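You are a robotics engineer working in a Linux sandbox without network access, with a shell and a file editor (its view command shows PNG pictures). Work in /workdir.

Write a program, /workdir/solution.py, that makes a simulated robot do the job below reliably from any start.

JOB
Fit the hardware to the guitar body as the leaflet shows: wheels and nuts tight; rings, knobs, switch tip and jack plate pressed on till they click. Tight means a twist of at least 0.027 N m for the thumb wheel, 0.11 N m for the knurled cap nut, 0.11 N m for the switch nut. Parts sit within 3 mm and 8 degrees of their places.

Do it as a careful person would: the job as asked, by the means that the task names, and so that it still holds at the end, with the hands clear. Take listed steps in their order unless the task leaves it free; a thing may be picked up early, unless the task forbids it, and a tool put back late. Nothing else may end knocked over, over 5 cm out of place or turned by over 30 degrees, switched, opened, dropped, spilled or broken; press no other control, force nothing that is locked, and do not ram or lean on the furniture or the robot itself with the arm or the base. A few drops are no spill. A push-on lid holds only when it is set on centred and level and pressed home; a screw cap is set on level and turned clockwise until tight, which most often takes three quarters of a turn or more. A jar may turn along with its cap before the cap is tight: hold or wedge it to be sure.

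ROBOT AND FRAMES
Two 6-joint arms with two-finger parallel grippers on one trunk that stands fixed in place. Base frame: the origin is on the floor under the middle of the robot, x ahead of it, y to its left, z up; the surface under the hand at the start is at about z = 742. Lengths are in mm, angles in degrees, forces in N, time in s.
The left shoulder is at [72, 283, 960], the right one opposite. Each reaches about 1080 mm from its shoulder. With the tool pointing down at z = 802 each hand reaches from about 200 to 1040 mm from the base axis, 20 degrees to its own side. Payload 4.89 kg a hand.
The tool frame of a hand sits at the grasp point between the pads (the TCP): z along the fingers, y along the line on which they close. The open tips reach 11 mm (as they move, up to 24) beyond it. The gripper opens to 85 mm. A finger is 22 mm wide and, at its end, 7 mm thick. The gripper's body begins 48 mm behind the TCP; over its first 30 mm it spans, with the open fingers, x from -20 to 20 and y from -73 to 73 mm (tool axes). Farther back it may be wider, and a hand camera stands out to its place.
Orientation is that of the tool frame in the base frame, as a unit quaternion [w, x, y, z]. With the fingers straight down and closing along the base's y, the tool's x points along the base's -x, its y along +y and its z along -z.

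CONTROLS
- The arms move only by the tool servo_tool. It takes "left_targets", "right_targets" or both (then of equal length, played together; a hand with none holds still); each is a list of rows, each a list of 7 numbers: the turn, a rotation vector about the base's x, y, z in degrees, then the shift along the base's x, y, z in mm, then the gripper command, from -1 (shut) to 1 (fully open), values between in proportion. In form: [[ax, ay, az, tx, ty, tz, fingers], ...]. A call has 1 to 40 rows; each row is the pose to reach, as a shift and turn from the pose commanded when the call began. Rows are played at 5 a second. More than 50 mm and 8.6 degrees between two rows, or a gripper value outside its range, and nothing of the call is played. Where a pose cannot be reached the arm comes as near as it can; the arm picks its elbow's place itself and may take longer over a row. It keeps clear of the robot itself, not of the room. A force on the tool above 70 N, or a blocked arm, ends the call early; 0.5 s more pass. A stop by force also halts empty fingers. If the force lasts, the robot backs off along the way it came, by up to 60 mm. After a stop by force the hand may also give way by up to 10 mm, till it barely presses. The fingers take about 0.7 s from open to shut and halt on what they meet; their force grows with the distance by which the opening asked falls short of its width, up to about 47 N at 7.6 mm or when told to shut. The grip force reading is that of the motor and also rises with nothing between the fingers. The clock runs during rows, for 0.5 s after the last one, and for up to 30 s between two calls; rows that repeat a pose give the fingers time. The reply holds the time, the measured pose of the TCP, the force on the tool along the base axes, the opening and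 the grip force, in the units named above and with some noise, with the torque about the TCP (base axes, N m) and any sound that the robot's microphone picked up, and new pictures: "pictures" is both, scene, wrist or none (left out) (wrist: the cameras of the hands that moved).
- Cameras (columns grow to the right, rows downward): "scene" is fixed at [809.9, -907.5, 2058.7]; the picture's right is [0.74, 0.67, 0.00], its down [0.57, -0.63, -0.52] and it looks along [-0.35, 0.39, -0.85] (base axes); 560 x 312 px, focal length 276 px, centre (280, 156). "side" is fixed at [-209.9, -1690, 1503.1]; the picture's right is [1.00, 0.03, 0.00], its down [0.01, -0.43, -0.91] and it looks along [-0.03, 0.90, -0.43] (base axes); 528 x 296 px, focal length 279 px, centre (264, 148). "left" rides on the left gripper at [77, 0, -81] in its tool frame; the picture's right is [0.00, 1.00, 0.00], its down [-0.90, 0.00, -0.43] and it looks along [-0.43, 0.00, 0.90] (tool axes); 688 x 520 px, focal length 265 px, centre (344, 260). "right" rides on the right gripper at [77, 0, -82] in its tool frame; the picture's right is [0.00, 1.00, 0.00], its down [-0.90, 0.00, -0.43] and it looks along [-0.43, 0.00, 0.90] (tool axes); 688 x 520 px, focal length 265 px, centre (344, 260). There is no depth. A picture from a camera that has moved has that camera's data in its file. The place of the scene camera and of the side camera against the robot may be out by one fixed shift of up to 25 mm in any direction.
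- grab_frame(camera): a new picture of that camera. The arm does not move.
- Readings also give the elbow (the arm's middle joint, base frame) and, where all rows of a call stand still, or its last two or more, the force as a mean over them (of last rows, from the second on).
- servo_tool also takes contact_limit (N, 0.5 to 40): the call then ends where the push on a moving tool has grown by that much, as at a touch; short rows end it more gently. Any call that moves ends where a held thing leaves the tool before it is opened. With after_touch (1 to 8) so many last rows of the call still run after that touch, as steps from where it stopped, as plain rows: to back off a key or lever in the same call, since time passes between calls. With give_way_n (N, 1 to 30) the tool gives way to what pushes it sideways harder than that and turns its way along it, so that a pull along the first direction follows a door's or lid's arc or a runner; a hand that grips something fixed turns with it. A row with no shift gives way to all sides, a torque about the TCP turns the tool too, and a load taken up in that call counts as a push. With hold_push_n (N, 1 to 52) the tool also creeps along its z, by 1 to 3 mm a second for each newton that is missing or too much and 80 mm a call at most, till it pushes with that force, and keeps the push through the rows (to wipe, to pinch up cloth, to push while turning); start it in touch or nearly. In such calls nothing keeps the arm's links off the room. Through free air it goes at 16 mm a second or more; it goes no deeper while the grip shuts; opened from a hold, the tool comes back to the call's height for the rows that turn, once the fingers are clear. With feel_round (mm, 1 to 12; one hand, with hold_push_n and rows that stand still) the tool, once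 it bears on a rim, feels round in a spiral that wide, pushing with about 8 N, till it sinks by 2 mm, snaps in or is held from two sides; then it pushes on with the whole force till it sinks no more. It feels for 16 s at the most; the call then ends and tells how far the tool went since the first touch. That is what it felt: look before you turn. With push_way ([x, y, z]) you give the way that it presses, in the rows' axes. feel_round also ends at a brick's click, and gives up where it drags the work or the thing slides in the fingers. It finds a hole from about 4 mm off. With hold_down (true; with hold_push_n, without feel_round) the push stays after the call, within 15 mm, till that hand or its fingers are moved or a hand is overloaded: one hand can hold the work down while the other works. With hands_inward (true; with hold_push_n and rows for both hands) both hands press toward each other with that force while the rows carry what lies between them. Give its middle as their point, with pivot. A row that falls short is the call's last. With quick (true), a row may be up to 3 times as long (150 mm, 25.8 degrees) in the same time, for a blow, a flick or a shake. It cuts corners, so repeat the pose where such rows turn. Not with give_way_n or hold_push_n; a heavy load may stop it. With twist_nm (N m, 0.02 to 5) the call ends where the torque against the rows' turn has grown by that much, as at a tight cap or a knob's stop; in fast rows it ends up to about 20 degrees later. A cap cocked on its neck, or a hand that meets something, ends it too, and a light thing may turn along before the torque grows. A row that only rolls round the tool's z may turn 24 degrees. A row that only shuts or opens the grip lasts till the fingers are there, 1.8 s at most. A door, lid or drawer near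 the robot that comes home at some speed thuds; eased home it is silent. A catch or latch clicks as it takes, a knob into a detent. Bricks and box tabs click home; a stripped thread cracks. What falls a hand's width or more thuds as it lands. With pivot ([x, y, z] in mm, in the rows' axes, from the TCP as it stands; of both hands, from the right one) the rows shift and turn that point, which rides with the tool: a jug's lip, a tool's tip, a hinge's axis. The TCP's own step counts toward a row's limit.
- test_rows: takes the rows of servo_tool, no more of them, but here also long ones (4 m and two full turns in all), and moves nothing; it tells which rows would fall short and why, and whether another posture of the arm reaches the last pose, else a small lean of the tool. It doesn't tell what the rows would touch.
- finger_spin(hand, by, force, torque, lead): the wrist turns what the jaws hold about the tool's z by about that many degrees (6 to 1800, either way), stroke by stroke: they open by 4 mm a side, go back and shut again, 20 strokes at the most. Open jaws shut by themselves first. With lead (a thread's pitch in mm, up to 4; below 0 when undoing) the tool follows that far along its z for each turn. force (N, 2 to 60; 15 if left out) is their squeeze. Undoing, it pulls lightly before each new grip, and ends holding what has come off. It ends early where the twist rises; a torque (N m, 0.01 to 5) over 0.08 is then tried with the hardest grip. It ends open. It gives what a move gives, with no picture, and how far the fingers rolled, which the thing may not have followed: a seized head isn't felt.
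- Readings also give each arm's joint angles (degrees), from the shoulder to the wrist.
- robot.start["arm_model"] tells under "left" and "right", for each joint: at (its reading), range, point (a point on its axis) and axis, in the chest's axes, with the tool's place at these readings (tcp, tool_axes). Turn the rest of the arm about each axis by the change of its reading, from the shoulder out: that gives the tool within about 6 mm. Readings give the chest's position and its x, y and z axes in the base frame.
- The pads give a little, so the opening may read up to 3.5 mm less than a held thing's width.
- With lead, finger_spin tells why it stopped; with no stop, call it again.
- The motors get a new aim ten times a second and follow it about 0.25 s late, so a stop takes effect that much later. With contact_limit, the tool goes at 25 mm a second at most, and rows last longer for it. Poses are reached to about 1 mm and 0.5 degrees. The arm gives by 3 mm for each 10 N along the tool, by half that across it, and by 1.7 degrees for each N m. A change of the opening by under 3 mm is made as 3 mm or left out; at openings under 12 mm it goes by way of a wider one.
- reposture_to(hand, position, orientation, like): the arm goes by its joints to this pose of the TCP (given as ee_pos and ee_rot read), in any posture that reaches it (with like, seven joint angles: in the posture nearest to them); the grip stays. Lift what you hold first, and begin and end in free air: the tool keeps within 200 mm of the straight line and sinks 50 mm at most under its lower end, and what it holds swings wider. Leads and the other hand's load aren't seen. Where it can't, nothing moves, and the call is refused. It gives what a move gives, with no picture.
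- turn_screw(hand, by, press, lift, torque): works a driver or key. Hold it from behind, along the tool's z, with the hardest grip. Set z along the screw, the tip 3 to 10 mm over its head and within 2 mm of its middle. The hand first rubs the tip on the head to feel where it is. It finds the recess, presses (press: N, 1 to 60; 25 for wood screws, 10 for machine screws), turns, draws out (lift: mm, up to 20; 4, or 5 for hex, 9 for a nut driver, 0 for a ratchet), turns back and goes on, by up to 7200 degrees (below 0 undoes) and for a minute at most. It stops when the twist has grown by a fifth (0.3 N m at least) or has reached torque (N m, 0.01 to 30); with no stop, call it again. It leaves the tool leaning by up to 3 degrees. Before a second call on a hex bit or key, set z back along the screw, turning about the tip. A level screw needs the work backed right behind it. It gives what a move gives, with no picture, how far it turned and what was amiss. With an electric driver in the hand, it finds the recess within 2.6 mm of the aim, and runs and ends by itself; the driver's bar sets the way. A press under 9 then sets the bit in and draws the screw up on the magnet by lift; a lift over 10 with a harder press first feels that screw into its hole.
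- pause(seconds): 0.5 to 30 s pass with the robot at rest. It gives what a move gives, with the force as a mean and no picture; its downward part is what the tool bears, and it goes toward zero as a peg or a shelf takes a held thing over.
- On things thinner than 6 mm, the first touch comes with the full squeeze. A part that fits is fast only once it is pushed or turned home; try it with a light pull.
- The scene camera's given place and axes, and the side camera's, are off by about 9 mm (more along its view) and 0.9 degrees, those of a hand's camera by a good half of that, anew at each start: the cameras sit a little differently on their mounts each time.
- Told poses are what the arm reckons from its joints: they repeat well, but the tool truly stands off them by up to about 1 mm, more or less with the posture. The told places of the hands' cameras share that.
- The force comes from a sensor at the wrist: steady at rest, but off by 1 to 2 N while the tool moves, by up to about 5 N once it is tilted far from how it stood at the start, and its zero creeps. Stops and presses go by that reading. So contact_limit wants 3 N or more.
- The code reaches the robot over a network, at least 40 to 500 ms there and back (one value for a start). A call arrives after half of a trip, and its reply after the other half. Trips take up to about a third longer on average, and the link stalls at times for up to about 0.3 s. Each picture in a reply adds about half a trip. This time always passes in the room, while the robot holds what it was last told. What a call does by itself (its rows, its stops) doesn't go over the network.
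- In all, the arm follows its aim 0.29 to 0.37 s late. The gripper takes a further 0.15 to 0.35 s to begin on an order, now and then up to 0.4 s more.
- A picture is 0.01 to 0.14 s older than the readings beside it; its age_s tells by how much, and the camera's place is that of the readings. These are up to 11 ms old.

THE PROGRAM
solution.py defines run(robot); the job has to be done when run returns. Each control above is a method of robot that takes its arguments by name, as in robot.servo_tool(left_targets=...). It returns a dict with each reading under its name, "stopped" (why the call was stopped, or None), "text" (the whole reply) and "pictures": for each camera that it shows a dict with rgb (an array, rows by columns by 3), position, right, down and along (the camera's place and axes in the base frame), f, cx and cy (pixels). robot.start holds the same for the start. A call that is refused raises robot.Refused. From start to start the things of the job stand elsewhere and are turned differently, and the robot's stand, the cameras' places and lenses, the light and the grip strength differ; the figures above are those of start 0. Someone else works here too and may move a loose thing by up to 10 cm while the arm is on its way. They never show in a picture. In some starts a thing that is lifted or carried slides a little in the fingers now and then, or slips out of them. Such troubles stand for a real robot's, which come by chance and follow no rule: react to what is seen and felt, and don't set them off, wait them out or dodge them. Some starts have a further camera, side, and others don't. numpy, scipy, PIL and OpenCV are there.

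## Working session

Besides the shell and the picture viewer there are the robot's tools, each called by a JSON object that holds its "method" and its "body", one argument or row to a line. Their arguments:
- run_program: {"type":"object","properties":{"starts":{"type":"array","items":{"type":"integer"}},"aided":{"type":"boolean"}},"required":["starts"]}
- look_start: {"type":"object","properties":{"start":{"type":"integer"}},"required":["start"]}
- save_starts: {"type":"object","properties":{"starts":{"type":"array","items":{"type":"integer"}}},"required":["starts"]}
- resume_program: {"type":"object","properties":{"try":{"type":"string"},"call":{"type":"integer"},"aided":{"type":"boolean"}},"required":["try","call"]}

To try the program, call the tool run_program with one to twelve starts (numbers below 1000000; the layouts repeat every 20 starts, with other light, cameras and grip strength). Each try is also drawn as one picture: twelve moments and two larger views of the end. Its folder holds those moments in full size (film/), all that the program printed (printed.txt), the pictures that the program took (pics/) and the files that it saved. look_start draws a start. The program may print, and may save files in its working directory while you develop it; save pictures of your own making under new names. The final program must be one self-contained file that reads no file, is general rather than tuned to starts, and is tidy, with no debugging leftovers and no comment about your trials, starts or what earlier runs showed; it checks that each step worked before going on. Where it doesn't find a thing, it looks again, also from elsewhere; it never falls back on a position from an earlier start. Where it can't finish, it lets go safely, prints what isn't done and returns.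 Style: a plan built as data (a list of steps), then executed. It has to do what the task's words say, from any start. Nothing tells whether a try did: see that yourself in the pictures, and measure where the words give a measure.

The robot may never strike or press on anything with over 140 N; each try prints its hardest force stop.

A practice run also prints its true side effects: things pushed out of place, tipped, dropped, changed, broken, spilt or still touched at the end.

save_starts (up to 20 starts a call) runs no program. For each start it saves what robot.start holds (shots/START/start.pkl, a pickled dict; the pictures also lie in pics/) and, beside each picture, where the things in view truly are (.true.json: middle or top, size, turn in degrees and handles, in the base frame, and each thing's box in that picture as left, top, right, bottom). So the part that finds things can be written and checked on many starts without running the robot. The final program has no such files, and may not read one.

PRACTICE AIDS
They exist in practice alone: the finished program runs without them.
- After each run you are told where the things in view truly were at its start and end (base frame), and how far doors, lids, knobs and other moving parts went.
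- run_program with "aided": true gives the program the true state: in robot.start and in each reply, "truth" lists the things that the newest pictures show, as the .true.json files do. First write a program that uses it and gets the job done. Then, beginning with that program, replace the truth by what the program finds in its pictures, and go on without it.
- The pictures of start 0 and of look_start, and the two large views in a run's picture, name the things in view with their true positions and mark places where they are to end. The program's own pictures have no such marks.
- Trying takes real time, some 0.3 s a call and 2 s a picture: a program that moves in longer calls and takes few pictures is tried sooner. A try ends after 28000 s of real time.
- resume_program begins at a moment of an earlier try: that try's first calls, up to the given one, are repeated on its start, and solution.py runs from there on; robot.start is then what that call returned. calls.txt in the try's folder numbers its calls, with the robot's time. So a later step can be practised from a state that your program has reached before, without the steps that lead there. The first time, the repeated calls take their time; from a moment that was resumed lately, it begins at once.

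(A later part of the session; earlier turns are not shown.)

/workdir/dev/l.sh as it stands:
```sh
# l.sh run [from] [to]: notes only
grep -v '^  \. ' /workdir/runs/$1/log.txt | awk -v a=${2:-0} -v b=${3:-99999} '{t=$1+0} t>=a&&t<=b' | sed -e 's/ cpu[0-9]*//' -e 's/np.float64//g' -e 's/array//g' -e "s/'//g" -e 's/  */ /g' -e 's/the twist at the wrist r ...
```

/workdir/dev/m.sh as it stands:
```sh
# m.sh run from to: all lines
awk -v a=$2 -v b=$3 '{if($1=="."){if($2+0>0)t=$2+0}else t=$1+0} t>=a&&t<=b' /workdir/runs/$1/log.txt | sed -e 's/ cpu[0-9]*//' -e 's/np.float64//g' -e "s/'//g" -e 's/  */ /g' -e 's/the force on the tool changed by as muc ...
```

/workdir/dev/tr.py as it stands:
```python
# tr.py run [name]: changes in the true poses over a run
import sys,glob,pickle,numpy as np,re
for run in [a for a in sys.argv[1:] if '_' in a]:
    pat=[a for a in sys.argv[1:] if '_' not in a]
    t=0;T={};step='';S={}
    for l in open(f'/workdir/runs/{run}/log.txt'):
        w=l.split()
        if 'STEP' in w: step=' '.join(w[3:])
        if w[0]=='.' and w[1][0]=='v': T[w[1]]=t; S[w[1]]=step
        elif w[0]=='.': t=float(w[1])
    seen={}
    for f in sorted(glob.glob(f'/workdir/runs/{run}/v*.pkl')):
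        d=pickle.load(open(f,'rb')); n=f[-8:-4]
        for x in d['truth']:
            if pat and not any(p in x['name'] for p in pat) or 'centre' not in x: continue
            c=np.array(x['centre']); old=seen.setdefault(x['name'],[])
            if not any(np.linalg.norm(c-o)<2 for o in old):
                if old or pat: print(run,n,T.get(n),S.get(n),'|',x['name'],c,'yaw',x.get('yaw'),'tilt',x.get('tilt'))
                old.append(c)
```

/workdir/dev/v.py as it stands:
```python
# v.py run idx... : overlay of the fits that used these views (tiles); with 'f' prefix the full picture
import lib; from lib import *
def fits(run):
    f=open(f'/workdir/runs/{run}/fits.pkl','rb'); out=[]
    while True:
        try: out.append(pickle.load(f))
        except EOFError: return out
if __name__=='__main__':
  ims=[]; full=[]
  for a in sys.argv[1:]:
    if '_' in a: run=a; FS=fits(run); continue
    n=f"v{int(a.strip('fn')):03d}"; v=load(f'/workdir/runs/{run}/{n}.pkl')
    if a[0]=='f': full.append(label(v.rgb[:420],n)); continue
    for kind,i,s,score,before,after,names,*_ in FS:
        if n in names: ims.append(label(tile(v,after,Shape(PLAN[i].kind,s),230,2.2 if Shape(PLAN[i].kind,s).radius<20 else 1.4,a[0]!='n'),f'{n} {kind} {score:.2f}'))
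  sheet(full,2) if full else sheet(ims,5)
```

```bash
cd /workdir; sh dev/m.sh 015_start206 1219 1243 200; for r in 200 201 203 204 205 210 212 214 219; do t=$(grep 'STEP wide ring' runs/015_start$r/log.txt | head -1 | cut -ds -f1); echo $r; sh dev/l.sh 015_start$r $t $((t+170)) | grep -E 'STEP|down|press' | sed -e 's/^[0-9]*s //' | tr '\n' ';' | cut -c1-520; echo; done; cd dev; python3 v.py 015_start206 f101 f102 f103 f114
```

```text
 . 1219.9 l [732.7 -20.4 829.2] [0.2 0.1 5.8] F [-0.3 0. 1. ] M [0.05 -0.02 0.05] w 48.0 49.7 
1220s down 3.956 10 2 4.098
 . 1221.7 l [732.7 -20.8 829.5] [0.2 0.1 5.8] F [-0.4 -2.1 1.5] M [0.04 -0.06 0.02] w 55.5 0.1 
 . 1223.1 l [732.3 -20.4 854.6] [0.2 0.1 5.8] F [-0.1 0.2 0.1] M [0. 0.01 0.04] w 55.5 0.0 
 . 1224.5 l [732.2 -20.2 852.4] [0.2 0.2 5.8] F [0.3 -0.1 -0.1] M [0.04 0.11 0.02] w 55.5 0.0 
 . v101 call 344
1224s body [-0.15 -0.03 -0.11 0. 0.02 0.01] 0.645
 . 1226.5 l [732.2 -20.2 852.5] [0.2 0.1 5.8] F [0.2 -0.4 0.2] M [0.08 0.08 0.02] w 38.7 0.1 
 . 1230.7 l [732.6 -20.5 831.6] [0.2 0.1 5.8] F [-0.4 -0.4 1.5] M [0.08 0. 0.05] w 38.7 0.0 stopped in row 18 (left hand): TOUCH
 . 1232.9 l [732.7 -20.7 831.3] [0.1 0. 5.8] F [-2.6 1.2 11.8] M [0.06 0.11 0.05] w 39.3 1.8 
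1233s press top 12 [-0.23 -0.39 -1.51] 
 . 1235.2 l [732.6 -21. 830.9] [0.1 -0.2 5.8] F [-3.2 0.7 22.8] M [0.17 0.14 0.04] w 39.6 3.6 
1235s press top 22 [-0.1 -0.68 -1.11] 
 . 1237.5 l [731.9 -20.4 830.2] [0. -0.5 6. ] F [-6.8 4. 31.2] M [0.2 0.3 -0.15] w 38.4 11.0 heard: snap
1238s press top 32 [0.53 -0.01 -0.41] snap
 . 1239.3 l [732.5 -20. 854.1] [0. -0.2 6.1] F [-0.5 0.1 -1.2] M [0.02 -0.04 0.02] w 36.3 0.5 
 . 1242.8 l [732.9 -20.7 869. ] [0.3 -0.1 -83.8] F [-0.3 -0.6 0.2] M [0.1 0. 0.01] w 85.2 0.2 
 . v102 call 352
200
STEP wide ring;down 9.459 10 2 4.518;press top 12 [-0.33 -0.34 -1.69] ;press top 22 [-0.79 -0.88 -1.4 ] ;press top 32 [-0.18 -1.04 -0.29] snap;STEP narrow ring;down 1.469 10 2 -0.617;press 12 1.262 ;press 18 1.262 ;press 24 1.159 ;press top 12 [-0.09 -0.08 -1.87] ;press top 22 [-0.27 -0.3 -1.67] ;press top 32 [ 0.23 -0.36 -0.47] snap;STEP narrow ring;down 1.645 10 2 -0.132;press 12 1.439 ;press 18 1.439 ;press 24 1.335 ;

201
STEP wide ring;down 2.899 10 2 3.213;press top 12 [-0.23 -0.6 -2.26] ;press top 22 [-0.65 -0.86 -1.76] ;press top 32 [-0.31 -0.39 -1.16] snap;STEP narrow ring;down 1.457 10 2 -0.273;press 12 1.254 ;press 18 1.052 ;press 24 0.038 snap;STEP narrow ring;down 1.39 10 2 -0.684;press 12 1.186 ;press 18 1.085 ;press 24 0.273 snap;STEP jack plate;

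203
STEP wide ring;down 6.174 10 2 5.715;press top 12 [-0.36 -0.23 -1.57] ;press top 22 [-0.44 -0.43 -1.37] ;press top 32 [-0.63 -0.65 -1.07] ;press top 42 [-0.39 -1.23 -0.17] snap;STEP narrow ring;down 1.486 10 2 -0.515;press 12 1.27 ;press 18 1.163 ;press 24 0.299 snap;STEP narrow ring;down 1.39 10 2 -0.583;press 12 1.177 ;press 18 1.07 ;press 24 -0.119 snap;STEP jack plate;

204
STEP wide ring;down 4.775 10 2 4.719;press top 12 [-0.47 -0.48 -2.02] ;press top 22 [-0.47 -0.48 -1.82] ;press top 32 [ 0.16 0.09 -0.82] snap;STEP narrow ring;down 2.174 10 2 -0.211;press 12 1.97 ;press 18 1.765 ;press 24 0.744 snap;STEP narrow ring;down 1.483 10 2 -0.836;press 12 1.382 ;press 18 1.28 ;press 24 1.28 ;press top 12 [-0.33 -0.41 -1.96] ;

205
STEP wide ring;down 4.368 10 2 4.34;press top 12 [-0.19 -0.11 -1.2 ] ;press top 22 [-0.54 0.41 -0.8 ] ;press top 32 [ 0.02 -0.02 -0. ] snap;STEP narrow ring;down 10.947 10 2 -0.461;press 12 1.852 ;press 18 1.957 ;press 24 0.674 snap;STEP narrow ring;down 1.842 10 2 -0.022;press 12 1.842 ;press 18 1.735 ;press 24 0.237 snap;STEP jack plate;

210
STEP wide ring;down 4.26 10 2 4.164;press top 12 [-0.23 -0.62 -1.84] ;press top 22 [ 0.16 -0.41 -0.64] snap;STEP narrow ring;down 1.449 10 2 -0.639;press 12 1.239 ;press 18 0.178 snap;STEP narrow ring;down 1.005 10 2 0.03;press 12 0.795 ;press 18 0.797 ;press 24 -0.267 ;STEP jack plate;

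212
STEP wide ring;down 3.849 10 2 4.216;press top 12 [-0.07 -0.15 -1.93] ;press top 22 [-0.16 -0.36 -1.23] ;press top 32 [ 0.53 -0.23 -0.43] snap;STEP narrow ring;down 1.648 10 2 -0.603;press 12 1.444 ;press 18 1.342 ;press 24 1.24 ;press top 12 [ 0.38 -0.39 -1.76] ;press top 22 [ 0.28 -0.5 -1.56] ;press top 32 [ 0.77 -0.18 -0.26] snap;STEP narrow ring;down 1.97 10 2 0.548;press top 12 [-0.7 -0.28 -1.84] ;press top 22 [-0.9 -0.29 -1.64] ;press top 32 [-0.99 -0.5 -1.44] ;press top 42 [-0.69 -0.49 -0.14] snap;

214
STEP wide ring;down 3.491 10 2 3.818;press top 12 [-0.8 -0.12 -1.18] ;press top 22 [-0.93 -0.51 -0.98] ;press top 32 [-0.41 -0.35 -0.18] snap;STEP narrow ring;down 1.706 10 2 -0.267;press 12 1.403 ;press 18 1.302 ;press 24 0.394 snap;STEP narrow ring;down 1.533 10 2 -0.259;press 12 1.433 ;press 18 1.233 ;press 24 1.233 ;press top 12 [-0.59 0.37 -1.29] ;press top 22 [-0.49 0.36 -1.09] ;press top 32 [-0.61 0.17 -0.89] ;press top 42 [-0.08 0.53 0.11] snap;

219
STEP wide ring;down 2.697 10 2 2.86;press top 12 [ 0.01 -0.28 -1.27] ;press top 22 [ 0.21 -0.08 -1.16] ;press top 32 [ 0.71 0.13 -0.26] snap;STEP narrow ring;down 1.709 10 2 -0.001;press 12 1.608 ;press 18 1.507 ;press 24 1.508 ;press top 12 [-0.13 0.27 -1.28] ;press top 22 [-0.03 0.17 -1.18] ;press top 32 [0.37 0.07 0.32] snap;STEP narrow ring;down 1.942 10 2 -0.057;press 12 1.738 ;press 18 1.739 ;press 24 1.637 ;
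```

View /tmp/a.png

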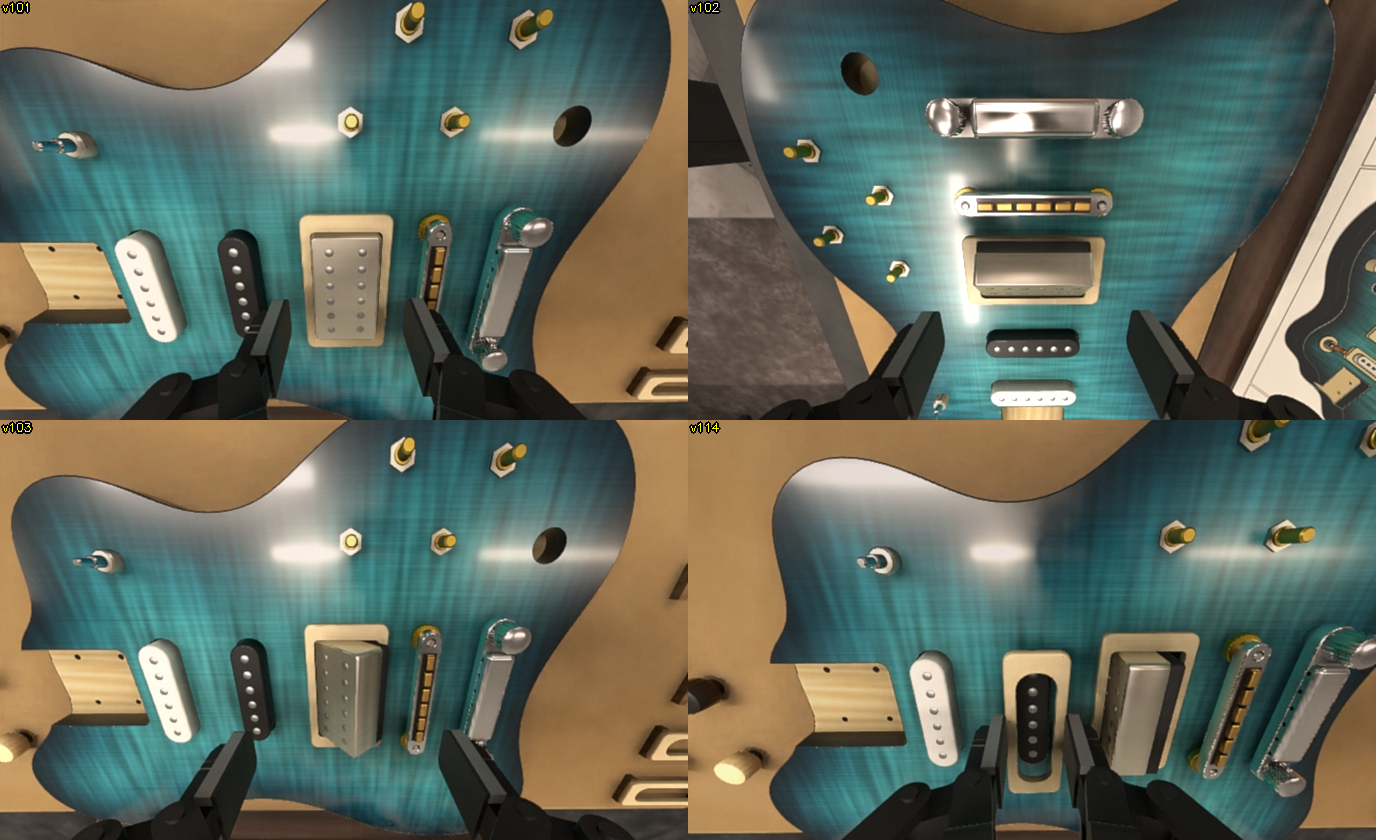

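```bash
cd /workdir; for r in 200 201 203 204 205 206 210 212 213 214 215 219; do python3 dev/tr.py 015_start$r | python3 -c "
import sys
for l in sys.stdin:
    a,b=l.split('|'); st=a.split()[3:]
    if not st or not all(w in b for w in st): print(l.strip()[9:])
"; done; sh dev/l.sh 015_start210 140 620 210 | grep -v others
```

```text
200 v003 5.6  | narrow pickup ring [734. 325. 765.] yaw 4.0 tilt 0
200 v003 5.6  | knurled cap nut [ 645. -346.  770.] yaw -86.0 tilt 0
200 v003 5.6  | black knob [ 708. -342.  770.] yaw -86.0 tilt 0
200 v003 5.6  | cream knob [ 771. -338.  770.] yaw -86.0 tilt 0
200 v004 11.1  | folded red t-shirt [431. 583. 751.] yaw -88.0 tilt 0
200 v010 37.2  | thumb wheel [ 583. -350.  765.] yaw -86.0 tilt 0
200 v073 925.9 cap nut | guitar bridge [677.  49. 809.] yaw 94.0 tilt 0
200 v073 925.9 cap nut | tailpiece [674.  89. 806.] yaw 94.0 tilt 0
200 v073 925.9 cap nut | thumb wheel [641.  46. 801.] yaw 152.0 tilt 0
201 v003 5.0  | narrow pickup ring [738. 234. 759.] yaw -6.0 tilt 0
201 v003 5.0  | knurled cap nut [ 537. -428.  763.] yaw -96.0 tilt 0
201 v003 5.0  | black knob [ 601. -435.  764.] yaw -96.0 tilt 0
201 v003 5.0  | cream knob [ 664. -442.  764.] yaw -96.0 tilt 0
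201 v004 10.5  | folded red t-shirt [479. 530. 744.] yaw -97.0 tilt 0
201 v010 35.9  | thumb wheel [ 473. -422.  759.] yaw -96.0 tilt 0
201 v072 772.3 cap nut | tailpiece [638.   6. 801.] yaw 85.0 tilt 0
201 v072 772.3 cap nut | thumb wheel [598. -32. 796.] yaw -156.0 tilt 0
201 v073 941.8 cap nut | guitar bridge [634. -36. 804.] yaw 84.0 tilt 0
203 v003 5.5  | narrow pickup ring [838. 333. 757.] yaw 4.0 tilt 0
203 v003 5.5  | knurled cap nut [ 756. -311.  762.] yaw -86.0 tilt 0
203 v003 5.5  | black knob [ 816. -307.  762.] yaw -86.0 tilt 0
203 v003 5.5  | cream knob [ 876. -303.  762.] yaw -86.0 tilt 0
203 v006 18.3  | thumb wheel [ 696. -315.  757.] yaw -86.0 tilt 0
203 v027 128.2  | folded red t-shirt [536. 604. 744.] yaw -88.0 tilt 0
203 v074 866.3 cap nut | tailpiece [782. 107. 797.] yaw 94.0 tilt 0
203 v140 1847.8 cream knob | jack plate [701. 120. 783.] yaw -86.0 tilt 0
203 v151 1962.3 black knob | cream knob [672.  41. 798.] yaw -56.0 tilt 0
204 v003 5.4  | narrow pickup ring [728. 251. 757.] yaw -3.0 tilt 0
204 v003 5.4  | knurled cap nut [ 558. -413.  761.] yaw -93.0 tilt 0
204 v003 5.4  | black knob [ 621. -417.  762.] yaw -93.0 tilt 0
204 v003 5.4  | cream knob [ 685. -421.  762.] yaw -93.0 tilt 0
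204 v004 11.3  | folded red t-shirt [456. 538. 743.] yaw -95.0 tilt 0
204 v010 40.1  | thumb wheel [ 494. -410.  757.] yaw -93.0 tilt 0
205 v003 5.7  | narrow pickup ring [ 748. -281.  763.] yaw -38.0 tilt 0
205 v003 5.7  | thumb wheel [ 204. -672.  763.] yaw -128.0 tilt 0
205 v003 5.7  | knurled cap nut [ 252. -709.  768.] yaw -128.0 tilt 0
205 v003 5.7  | black knob [ 300. -747.  768.] yaw -128.0 tilt 0
205 v003 5.7  | cream knob [ 348. -784.  768.] yaw -128.0 tilt 0
205 v004 11.3  | folded red t-shirt [702. 121. 750.] yaw -129.0 tilt 0
205 v133 1741.4 cream knob | switch tip [ 373. -526.  816.] yaw -158.0 tilt 0
205 v134 1758.3 cream knob | guitar bridge [ 530. -443.  806.] yaw -128.0 tilt 0
205 v150 1914.7 black knob | tailpiece [ 554. -412.  803.] yaw -128.0 tilt 0
206 v003 4.8  | narrow pickup ring [773. 301. 772.] yaw 6.0 tilt 0
206 v003 4.8  | knurled cap nut [ 710. -368.  776.] yaw -84.0 tilt 0
206 v003 4.8  | black knob [ 772. -362.  777.] yaw -84.0 tilt 0
206 v003 4.8  | cream knob [ 834. -356.  777.] yaw -84.0 tilt 0
206 v006 17.1  | thumb wheel [ 648. -374.  772.] yaw -84.0 tilt 0
206 v017 67.3  | folded red t-shirt [460. 549. 758.] yaw -86.0 tilt 0
206 v102 1242.8 wide ring | wide silver pickup [732. -18. 809.] yaw -84.0 tilt 48
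206 v114 1326.4 narrow ring | wide silver pickup [731. -24. 806.] yaw -79.0 tilt 90
206 v114 1326.4 narrow ring | guitar bridge [726.  24. 816.] yaw 96.0 tilt 0
206 v114 1326.4 narrow ring | tailpiece [723.  64. 813.] yaw 96.0 tilt 0
206 v114 1326.4 narrow ring | wide pickup ring [731. -21. 805.] yaw 96.0 tilt 0
206 v114 1326.4 narrow ring | thumb wheel [762.  27. 808.] yaw 14.0 tilt 0
206 v114 1326.4 narrow ring | knurled cap nut [761.  68. 820.] yaw 24.0 tilt 0
206 v114 1326.4 narrow ring | thumb wheel [691.  20. 808.] yaw 11.0 tilt 0
206 v119 1373.8 narrow ring | wide silver pickup [732. -26. 806.] yaw -103.0 tilt 90
206 v155 1864.3 black knob | cream knob [611.  -9. 814.] yaw -52.0 tilt 0
210 v003 5.7  | narrow pickup ring [735. 330. 764.] yaw 0.0 tilt 0
210 v003 5.7  | thumb wheel [ 550. -322.  764.] yaw -90.0 tilt 0
210 v003 5.7  | knurled cap nut [ 611. -321.  768.] yaw -90.0 tilt 0
210 v003 5.7  | black knob [ 673. -321.  769.] yaw -90.0 tilt 0
210 v003 5.7  | cream knob [ 734. -321.  769.] yaw -90.0 tilt 0
210 v051 259.2  | folded red t-shirt [449. 612. 751.] yaw -91.0 tilt 0
210 v146 1257.3 cap nut | tailpiece [663. 103. 804.] yaw 91.0 tilt 0
210 v164 1624.1 white pickup | body hardware leaflet [921. -25. 940.] yaw -90.0 tilt 0
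210 v232 2447.4 cream knob | jack plate [582. 121. 790.] yaw -90.0 tilt 0
212 v003 4.6  | narrow pickup ring [734. 316. 754.] yaw 2.0 tilt 0
212 v003 4.6  | knurled cap nut [ 626. -359.  759.] yaw -88.0 tilt 0
212 v003 4.6  | black knob [ 690. -357.  759.] yaw -88.0 tilt 0
212 v003 4.6  | cream knob [ 753. -355.  759.] yaw -88.0 tilt 0
212 v004 10.1  | folded red t-shirt [437. 578. 740.] yaw -89.0 tilt 0
212 v008 23.1  | thumb wheel [ 563. -361.  754.] yaw -88.0 tilt 0
212 v072 872.7 cap nut | guitar bridge [668.  39. 799.] yaw 93.0 tilt 0
212 v072 872.7 cap nut | tailpiece [667.  80. 796.] yaw 92.0 tilt 0
212 v072 872.7 cap nut | guitar body [672. -54. 777.] yaw -87.0 tilt 0
212 v073 1083.4 cap nut | thumb wheel [704.  41. 791.] yaw 174.0 tilt 0
212 v073 1083.4 cap nut | thumb wheel [632.  37. 791.] yaw -158.0 tilt 0
213 v003 5.7  | narrow pickup ring [754. 475. 766.] yaw 2.0 tilt 0
213 v003 5.7  | black knob [ 709. -212.  772.] yaw -88.0 tilt 0
213 v003 5.7  | cream knob [ 773. -210.  772.] yaw -88.0 tilt 0
213 v010 37.1  | thumb wheel [ 579. -216.  766.] yaw -88.0 tilt 0
213 v010 37.1  | knurled cap nut [ 644. -214.  771.] yaw -88.0 tilt 0
213 v036 160.6  | folded red t-shirt [456. 730. 752.] yaw -89.0 tilt 0
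214 v003 4.8  | narrow pickup ring [843. 331. 763.] yaw -4.0 tilt 0
214 v003 4.8  | black knob [ 723. -344.  768.] yaw -94.0 tilt 0
214 v003 4.8  | cream knob [ 788. -349.  768.] yaw -94.0 tilt 0
214 v004 10.5  | folded red t-shirt [575. 618. 749.] yaw -96.0 tilt 0
214 v006 18.1  | knurled cap nut [ 659. -340.  768.] yaw -94.0 tilt 0
214 v009 28.6  | thumb wheel [ 595. -335.  763.] yaw -94.0 tilt 0
214 v161 2042.4 cream knob | jack plate [667. 125. 791.] yaw 85.0 tilt 0
215 v003 5.6  | narrow pickup ring [771. 256. 766.] yaw 5.0 tilt 0
215 v003 5.6  | thumb wheel [ 638. -430.  766.] yaw -85.0 tilt 0
215 v003 5.6  | knurled cap nut [ 701. -424.  771.] yaw -85.0 tilt 0
215 v003 5.6  | black knob [ 764. -418.  771.] yaw -85.0 tilt 0
215 v003 5.6  | cream knob [ 827. -413.  771.] yaw -85.0 tilt 0
215 v017 79.2  | folded red t-shirt [460. 501. 752.] yaw -86.0 tilt 0
215 v055 457.9 thumb wheel | tailpiece [718.  16. 808.] yaw 95.0 tilt 0
215 v073 1061.0 cap nut | wide silver pickup [894. 157. 765.] yaw -48.0 tilt 15
219 v003 5.0  | narrow pickup ring [749. 395. 754.] yaw 0.0 tilt 0
219 v003 5.0  | black knob [ 681. -279.  759.] yaw -90.0 tilt 0
219 v003 5.0  | cream knob [ 745. -279.  759.] yaw -90.0 tilt 0
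219 v005 14.5  | folded red t-shirt [460. 666. 740.] yaw -91.0 tilt 0
219 v006 17.9  | knurled cap nut [ 617. -279.  759.] yaw -90.0 tilt 0
219 v010 37.0  | thumb wheel [ 554. -279.  754.] yaw -90.0 tilt 0
219 v159 1852.3 cream knob | jack plate [591. 179. 781.] yaw 90.0 tilt 0
146s examine white pickup [v028, v029, v030] 0.38 d [0. 0. 0.] lean 90.0 (white pickup, ([ 1.3, -0.1, -0.7]), 90)
164s examine white pickup [v031, v032, v033] 0.36 d [0. 0. 0.] lean 90.0 (white pickup, ([1.3, 0.3, 0.1]), 90)
180s leads [((0.53), white pickup, ([193., 269., -4.])), ((0.39), white pickup, ([-154., 323., 12.])), ((0.39), white pickup, ([-154., 343., 14.])), ((0.39), white pickup, ([-154., 292., 12.]))]
196s examine white pickup [v039, v040, v041] 0.35 d [0. 0. 0.] lean 90.0 (white pickup, ([ 1.4, -0.2, -0.7]), 90)
214s examine white pickup [v042, v043, v044] 0.22 d [0. 0. 0.] lean 169.0 (tailpiece, ([ 39. , -29.1, 3.4]), 0)
232s examine white pickup [v045, v046, v047] 0.17 d [0. 0. 0.] lean 165.3 (wide silver pickup, ([29.7, 50.2, 4.1]), 0)
250s examine white pickup [v048, v049, v050] 0.27 d [0. 0. 0.] lean 162.2 (tailpiece, ([37. , 13.6, -3.8]), 0)
276s leads [((0.38), white pickup, ([175., 141., 47.])), ((0.38), white pickup, ([192., 267., -3.])), ((0.37), white pickup, ([174., 4., 50.])), ((0.36), white pickup, ([176., -78., 53.]))]
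290s examine white pickup [v056, v057, v058] 0.27 d [0. 0. 0.] lean 173.6 (white pickup, ([ 17.1, 128.6, -54.7]), 90)
308s examine white pickup [v059, v060, v061] 0.36 d [0. 0. 0.] lean 90.0 (white pickup, ([ 1.4, 0.5, -1.2]), 90)
328s examine white pickup [v062, v063, v064] 0.20 d [0. 0. 0.] lean 171.5 (guitar body, ([-176. , -17.5, -18.2]), 0)
345s examine white pickup [v065, v066, v067] 0.25 d [0. 0. 0.] lean 167.1 (cream knob, ([-108.3, -152.5, -34.6]), 0)
362s leads [((0.38), white pickup, ([176., -92., 53.])), ((0.36), white pickup, ([ 179., -182., 52.])), ((0.35), white pickup, ([ 179., -193., 51.])), ((0.34), white pickup, ([ 177., -182., 48.]))]
384s examine white pickup [v073, v074, v075] 0.17 d [0. 0. 0.] lean 148.8 (cream knob, ([-113.9, -151.4, -35.1]), 0)
401s examine white pickup [v076, v077, v078] 0.30 d [0. 0. 0.] lean 180.0 (cream knob, ([-108.9, -46.1, -33.2]), 0)
420s examine white pickup [v079, v080, v081] 0.28 d [0. 0. 0.] lean 180.0 (cream knob, ([-107.1, -46.1, -35.2]), 0)
439s examine white pickup [v082, v083, v084] 0.29 d [0. 0. 0.] lean 180.0 (cream knob, ([-109.1, -56.3, -32.1]), 0)
455s leads [((0.44), white pickup, ([-211., -209., -1.])), ((0.43), white pickup, ([ 177., -190., 52.])), ((0.41), white pickup, ([ 178., -172., 50.])), ((0.41), white pickup, ([-211., -210., 2.]))]
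474s examine white pickup [v090, v091, v092] -0.01 d [0. 0. 0.] lean 180.0 (thumb wheel, ([ 94.7, -34.2, 10.5]), 0)
493s examine white pickup [v093, v094, v095] 0.28 d [0. 0. 0.] lean 173.9 (cream knob, ([-109.1, -45.4, -32.5]), 0)
512s examine white pickup [v096, v097, v098] 0.34 d [0. 0. 0.] lean 177.6 (cream knob, ([-108.7, -57. , -34.2]), 0)
530s examine white pickup [v099, v100, v101] 0.01 d [0. 0. 0.] lean 171.7 (thumb wheel, ([94.1, -9. , 11.2]), 0)
549s leads [((0.49), white pickup, ([193., 269., -4.])), ((0.4), white pickup, ([-154., 352., 16.])), ((0.4), white pickup, ([-153., 368., 12.])), ((0.4), white pickup, ([-211., 388., -1.]))]
564s examine white pickup [v107, v108, v109] 0.38 d [0. 0. 0.] lean 90.0 (white pickup, ([ 0.8, 0. , -1.6]), 90)
576s inspect jack plate [v110, v111] 0.10 d [0.66 0.26 2.04] lean 0.0 (cream knob, ([ 0. , 60.2, 2.4]), 0)
591s leads [((0.66), jack plate, ([ 147., -411., -4.])), ((0.63), jack plate, ([ 147., -410., -4.])), ((0.52), jack plate, ([ 147., -411., 6.])), ((0.45), jack plate, ([ 146., -411., 5.]))]
609s examine jack plate [v117, v118, v119] 0.69 d [0. 0. 0.] lean 0.0 (jack plate, ([ 0.5, 0.1, -0.3]), 0)
609s STEP tailpiece
```

```bash
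cd /workdir; sh dev/l.sh 015_start210 1590 1900 130 | grep -E 'took|examine|inspect'; sh dev/l.sh 015_start204 1130 1420 130 | grep -E 'took|examine|inspect'; grep -h 'took black p' runs/015_start{203,214}/log.txt; cd dev; python3 v.py 015_start210 n28 n29 n30 28 30 015_start213 n85 n86 85 86 n92 015_start204 n80 n81 80 81 n86
```

```text
1618s inspect black pickup [v162, v163] 0.42 d [ 0.31 -0.27 -0.12] lean 0.0 (black pickup, ([-0.3, 0.4, 0.4]), 0)
1628s inspect white pickup [v164, v165] 0.39 d [-0.21 0.12 -2.91] lean 90.0 (white pickup, ([ 1. , -0.1, 1.3]), 90)
1641s took white pickup 25.9 24.246 76.591 False [-0.15 0.19 -0.57]
1694s examine white pickup [v169, v170, v171] 0.45 d [0. 0. 0.] lean 90.0 (white pickup, ([ 1. , -1.3, 0.5]), 90)
1704s inspect white pickup [v172, v173] 0.44 d [-0.65 -0.24 -0.01] lean 90.0 (white pickup, ([ 1.6, -1.1, 0.5]), 90)
1715s took white pickup 25.5 24.246 73.774 False [-0.08 -0.51 -0.14]
1776s examine white pickup [v177, v178, v179] 0.60 d [0. 0. 0.] lean 90.0 (white pickup, ([-0.9, -0.4, -0.1]), 90)
1786s inspect white pickup [v180, v181] 0.48 d [ 0.06 -0.33 -0.16] lean 90.0 (white pickup, ([-0.9, -0.1, 0.1]), 90)
1797s took white pickup 65.9 66.039 64.254 False [-0.03 0.14 -0.03]
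1845s examine white pickup [v185, v186, v187] 0.80 d [0. 0. 0.] lean 0.0 (white pickup, ([0.1, 0.3, 0.9]), 0)
1853s inspect white pickup [v188, v189] 0.68 d [ 0.19 -0.28 -0.03] lean 0.0 (white pickup, ([-0.1, 0.6, 0.9]), 0)
1861s took white pickup 16.6 16.981 0.102 True [-0.56 -0.01 -0.25]
1889s inspect white pickup [v191, v192] 0.48 d [-0.33 0.15 0.19] lean 0.0 (white pickup, ([ 0.5, 0.5, -0.1]), 0)
1898s inspect wide ring [v193, v194] 0.67 d [-0.01 0.94 -0.46] lean 0.0 (wide pickup ring, ([-0.2, -0.2, 1.1]), 0)
1133s inspect silver pickup [v078, v079] 0.42 d [ 0.13 -0.2 -0.53] lean 0.0 (wide silver pickup, ([-0.3, 0.5, 0.6]), 0)
1150s inspect black pickup [v080, v081] 0.53 d [-0.29 0.86 -0.37] lean 90.0 (black pickup, ([0.5, 0.1, 1.2]), 90)
1160s took black pickup 28.4 25.168 99.464 False [ 0.47 -0.17 0.36]
1205s examine black pickup [v085, v086, v087] 0.64 d [0. 0. 0.] lean 90.0 (black pickup, ([0.3, 0.1, 0.8]), 90)
1222s inspect black pickup [v088, v089] 0.53 d [-0.51 0.62 -0.55] lean 90.0 (black pickup, ([ 0.7, -0.5, 1.3]), 90)
1233s took black pickup 28.4 25.168 98.931 False [-0.35 0.21 -0.12]
1279s examine black pickup [v093, v094, v095] 0.64 d [0. 0. 0.] lean 90.0 (black pickup, ([0. , 1.3, 0.6]), 90)
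1296s inspect black pickup [v096, v097] 0.55 d [-0.09 1.02 -0.48] lean 90.0 (black pickup, ([0.2, 0.2, 1.1]), 90)
1306s took black pickup 26.7 25.168 88.421 False [-0.03 -0.28 0.35]
1364s examine black pickup [v101, v102, v103] 0.79 d [0. 0. 0.] lean 90.0 (black pickup, ([0.2, 0.5, 0.7]), 90)
1376s inspect black pickup [v104, v105] 0.62 d [0.2 0.21 0.05] lean 90.0 (black pickup, ([0.1, 0.3, 0.7]), 90)
1388s took black pickup 68.5 68.551 59.287 False [-0.13 -0.22 -0.45]
1412s inspect black pickup [v106, v107] 0.64 d [-0.22 -0.12 -2.77] lean 0.0 (black pickup, ([-0.1, 0.2, 1.5]), 0)
1119s cpu66 took black pickup 64.9 64.859 57.51 False [0.2  0.22 0.34]
1187s cpu70 took black pickup 16.8 16.678 0.553 True [-0.15  0.25  0.  ]
1118s cpu42 took black pickup 69.1 69.419 129.708 False [-0.03  0.3  -0.06]
1191s cpu50 took black pickup 27.2 25.487 72.125 False [-0.09 -0.01 -0.2 ]
1263s cpu57 took black pickup 26.9 25.487 75.359 False [-0.39  0.18  0.07]
1343s cpu64 took black pickup 69.1 69.419 60.95 False [-0.27 -0.18  0.01]
1405s cpu69 took black pickup 17.9 17.851 0.045 True [-0.66  0.05 -0.47]
```

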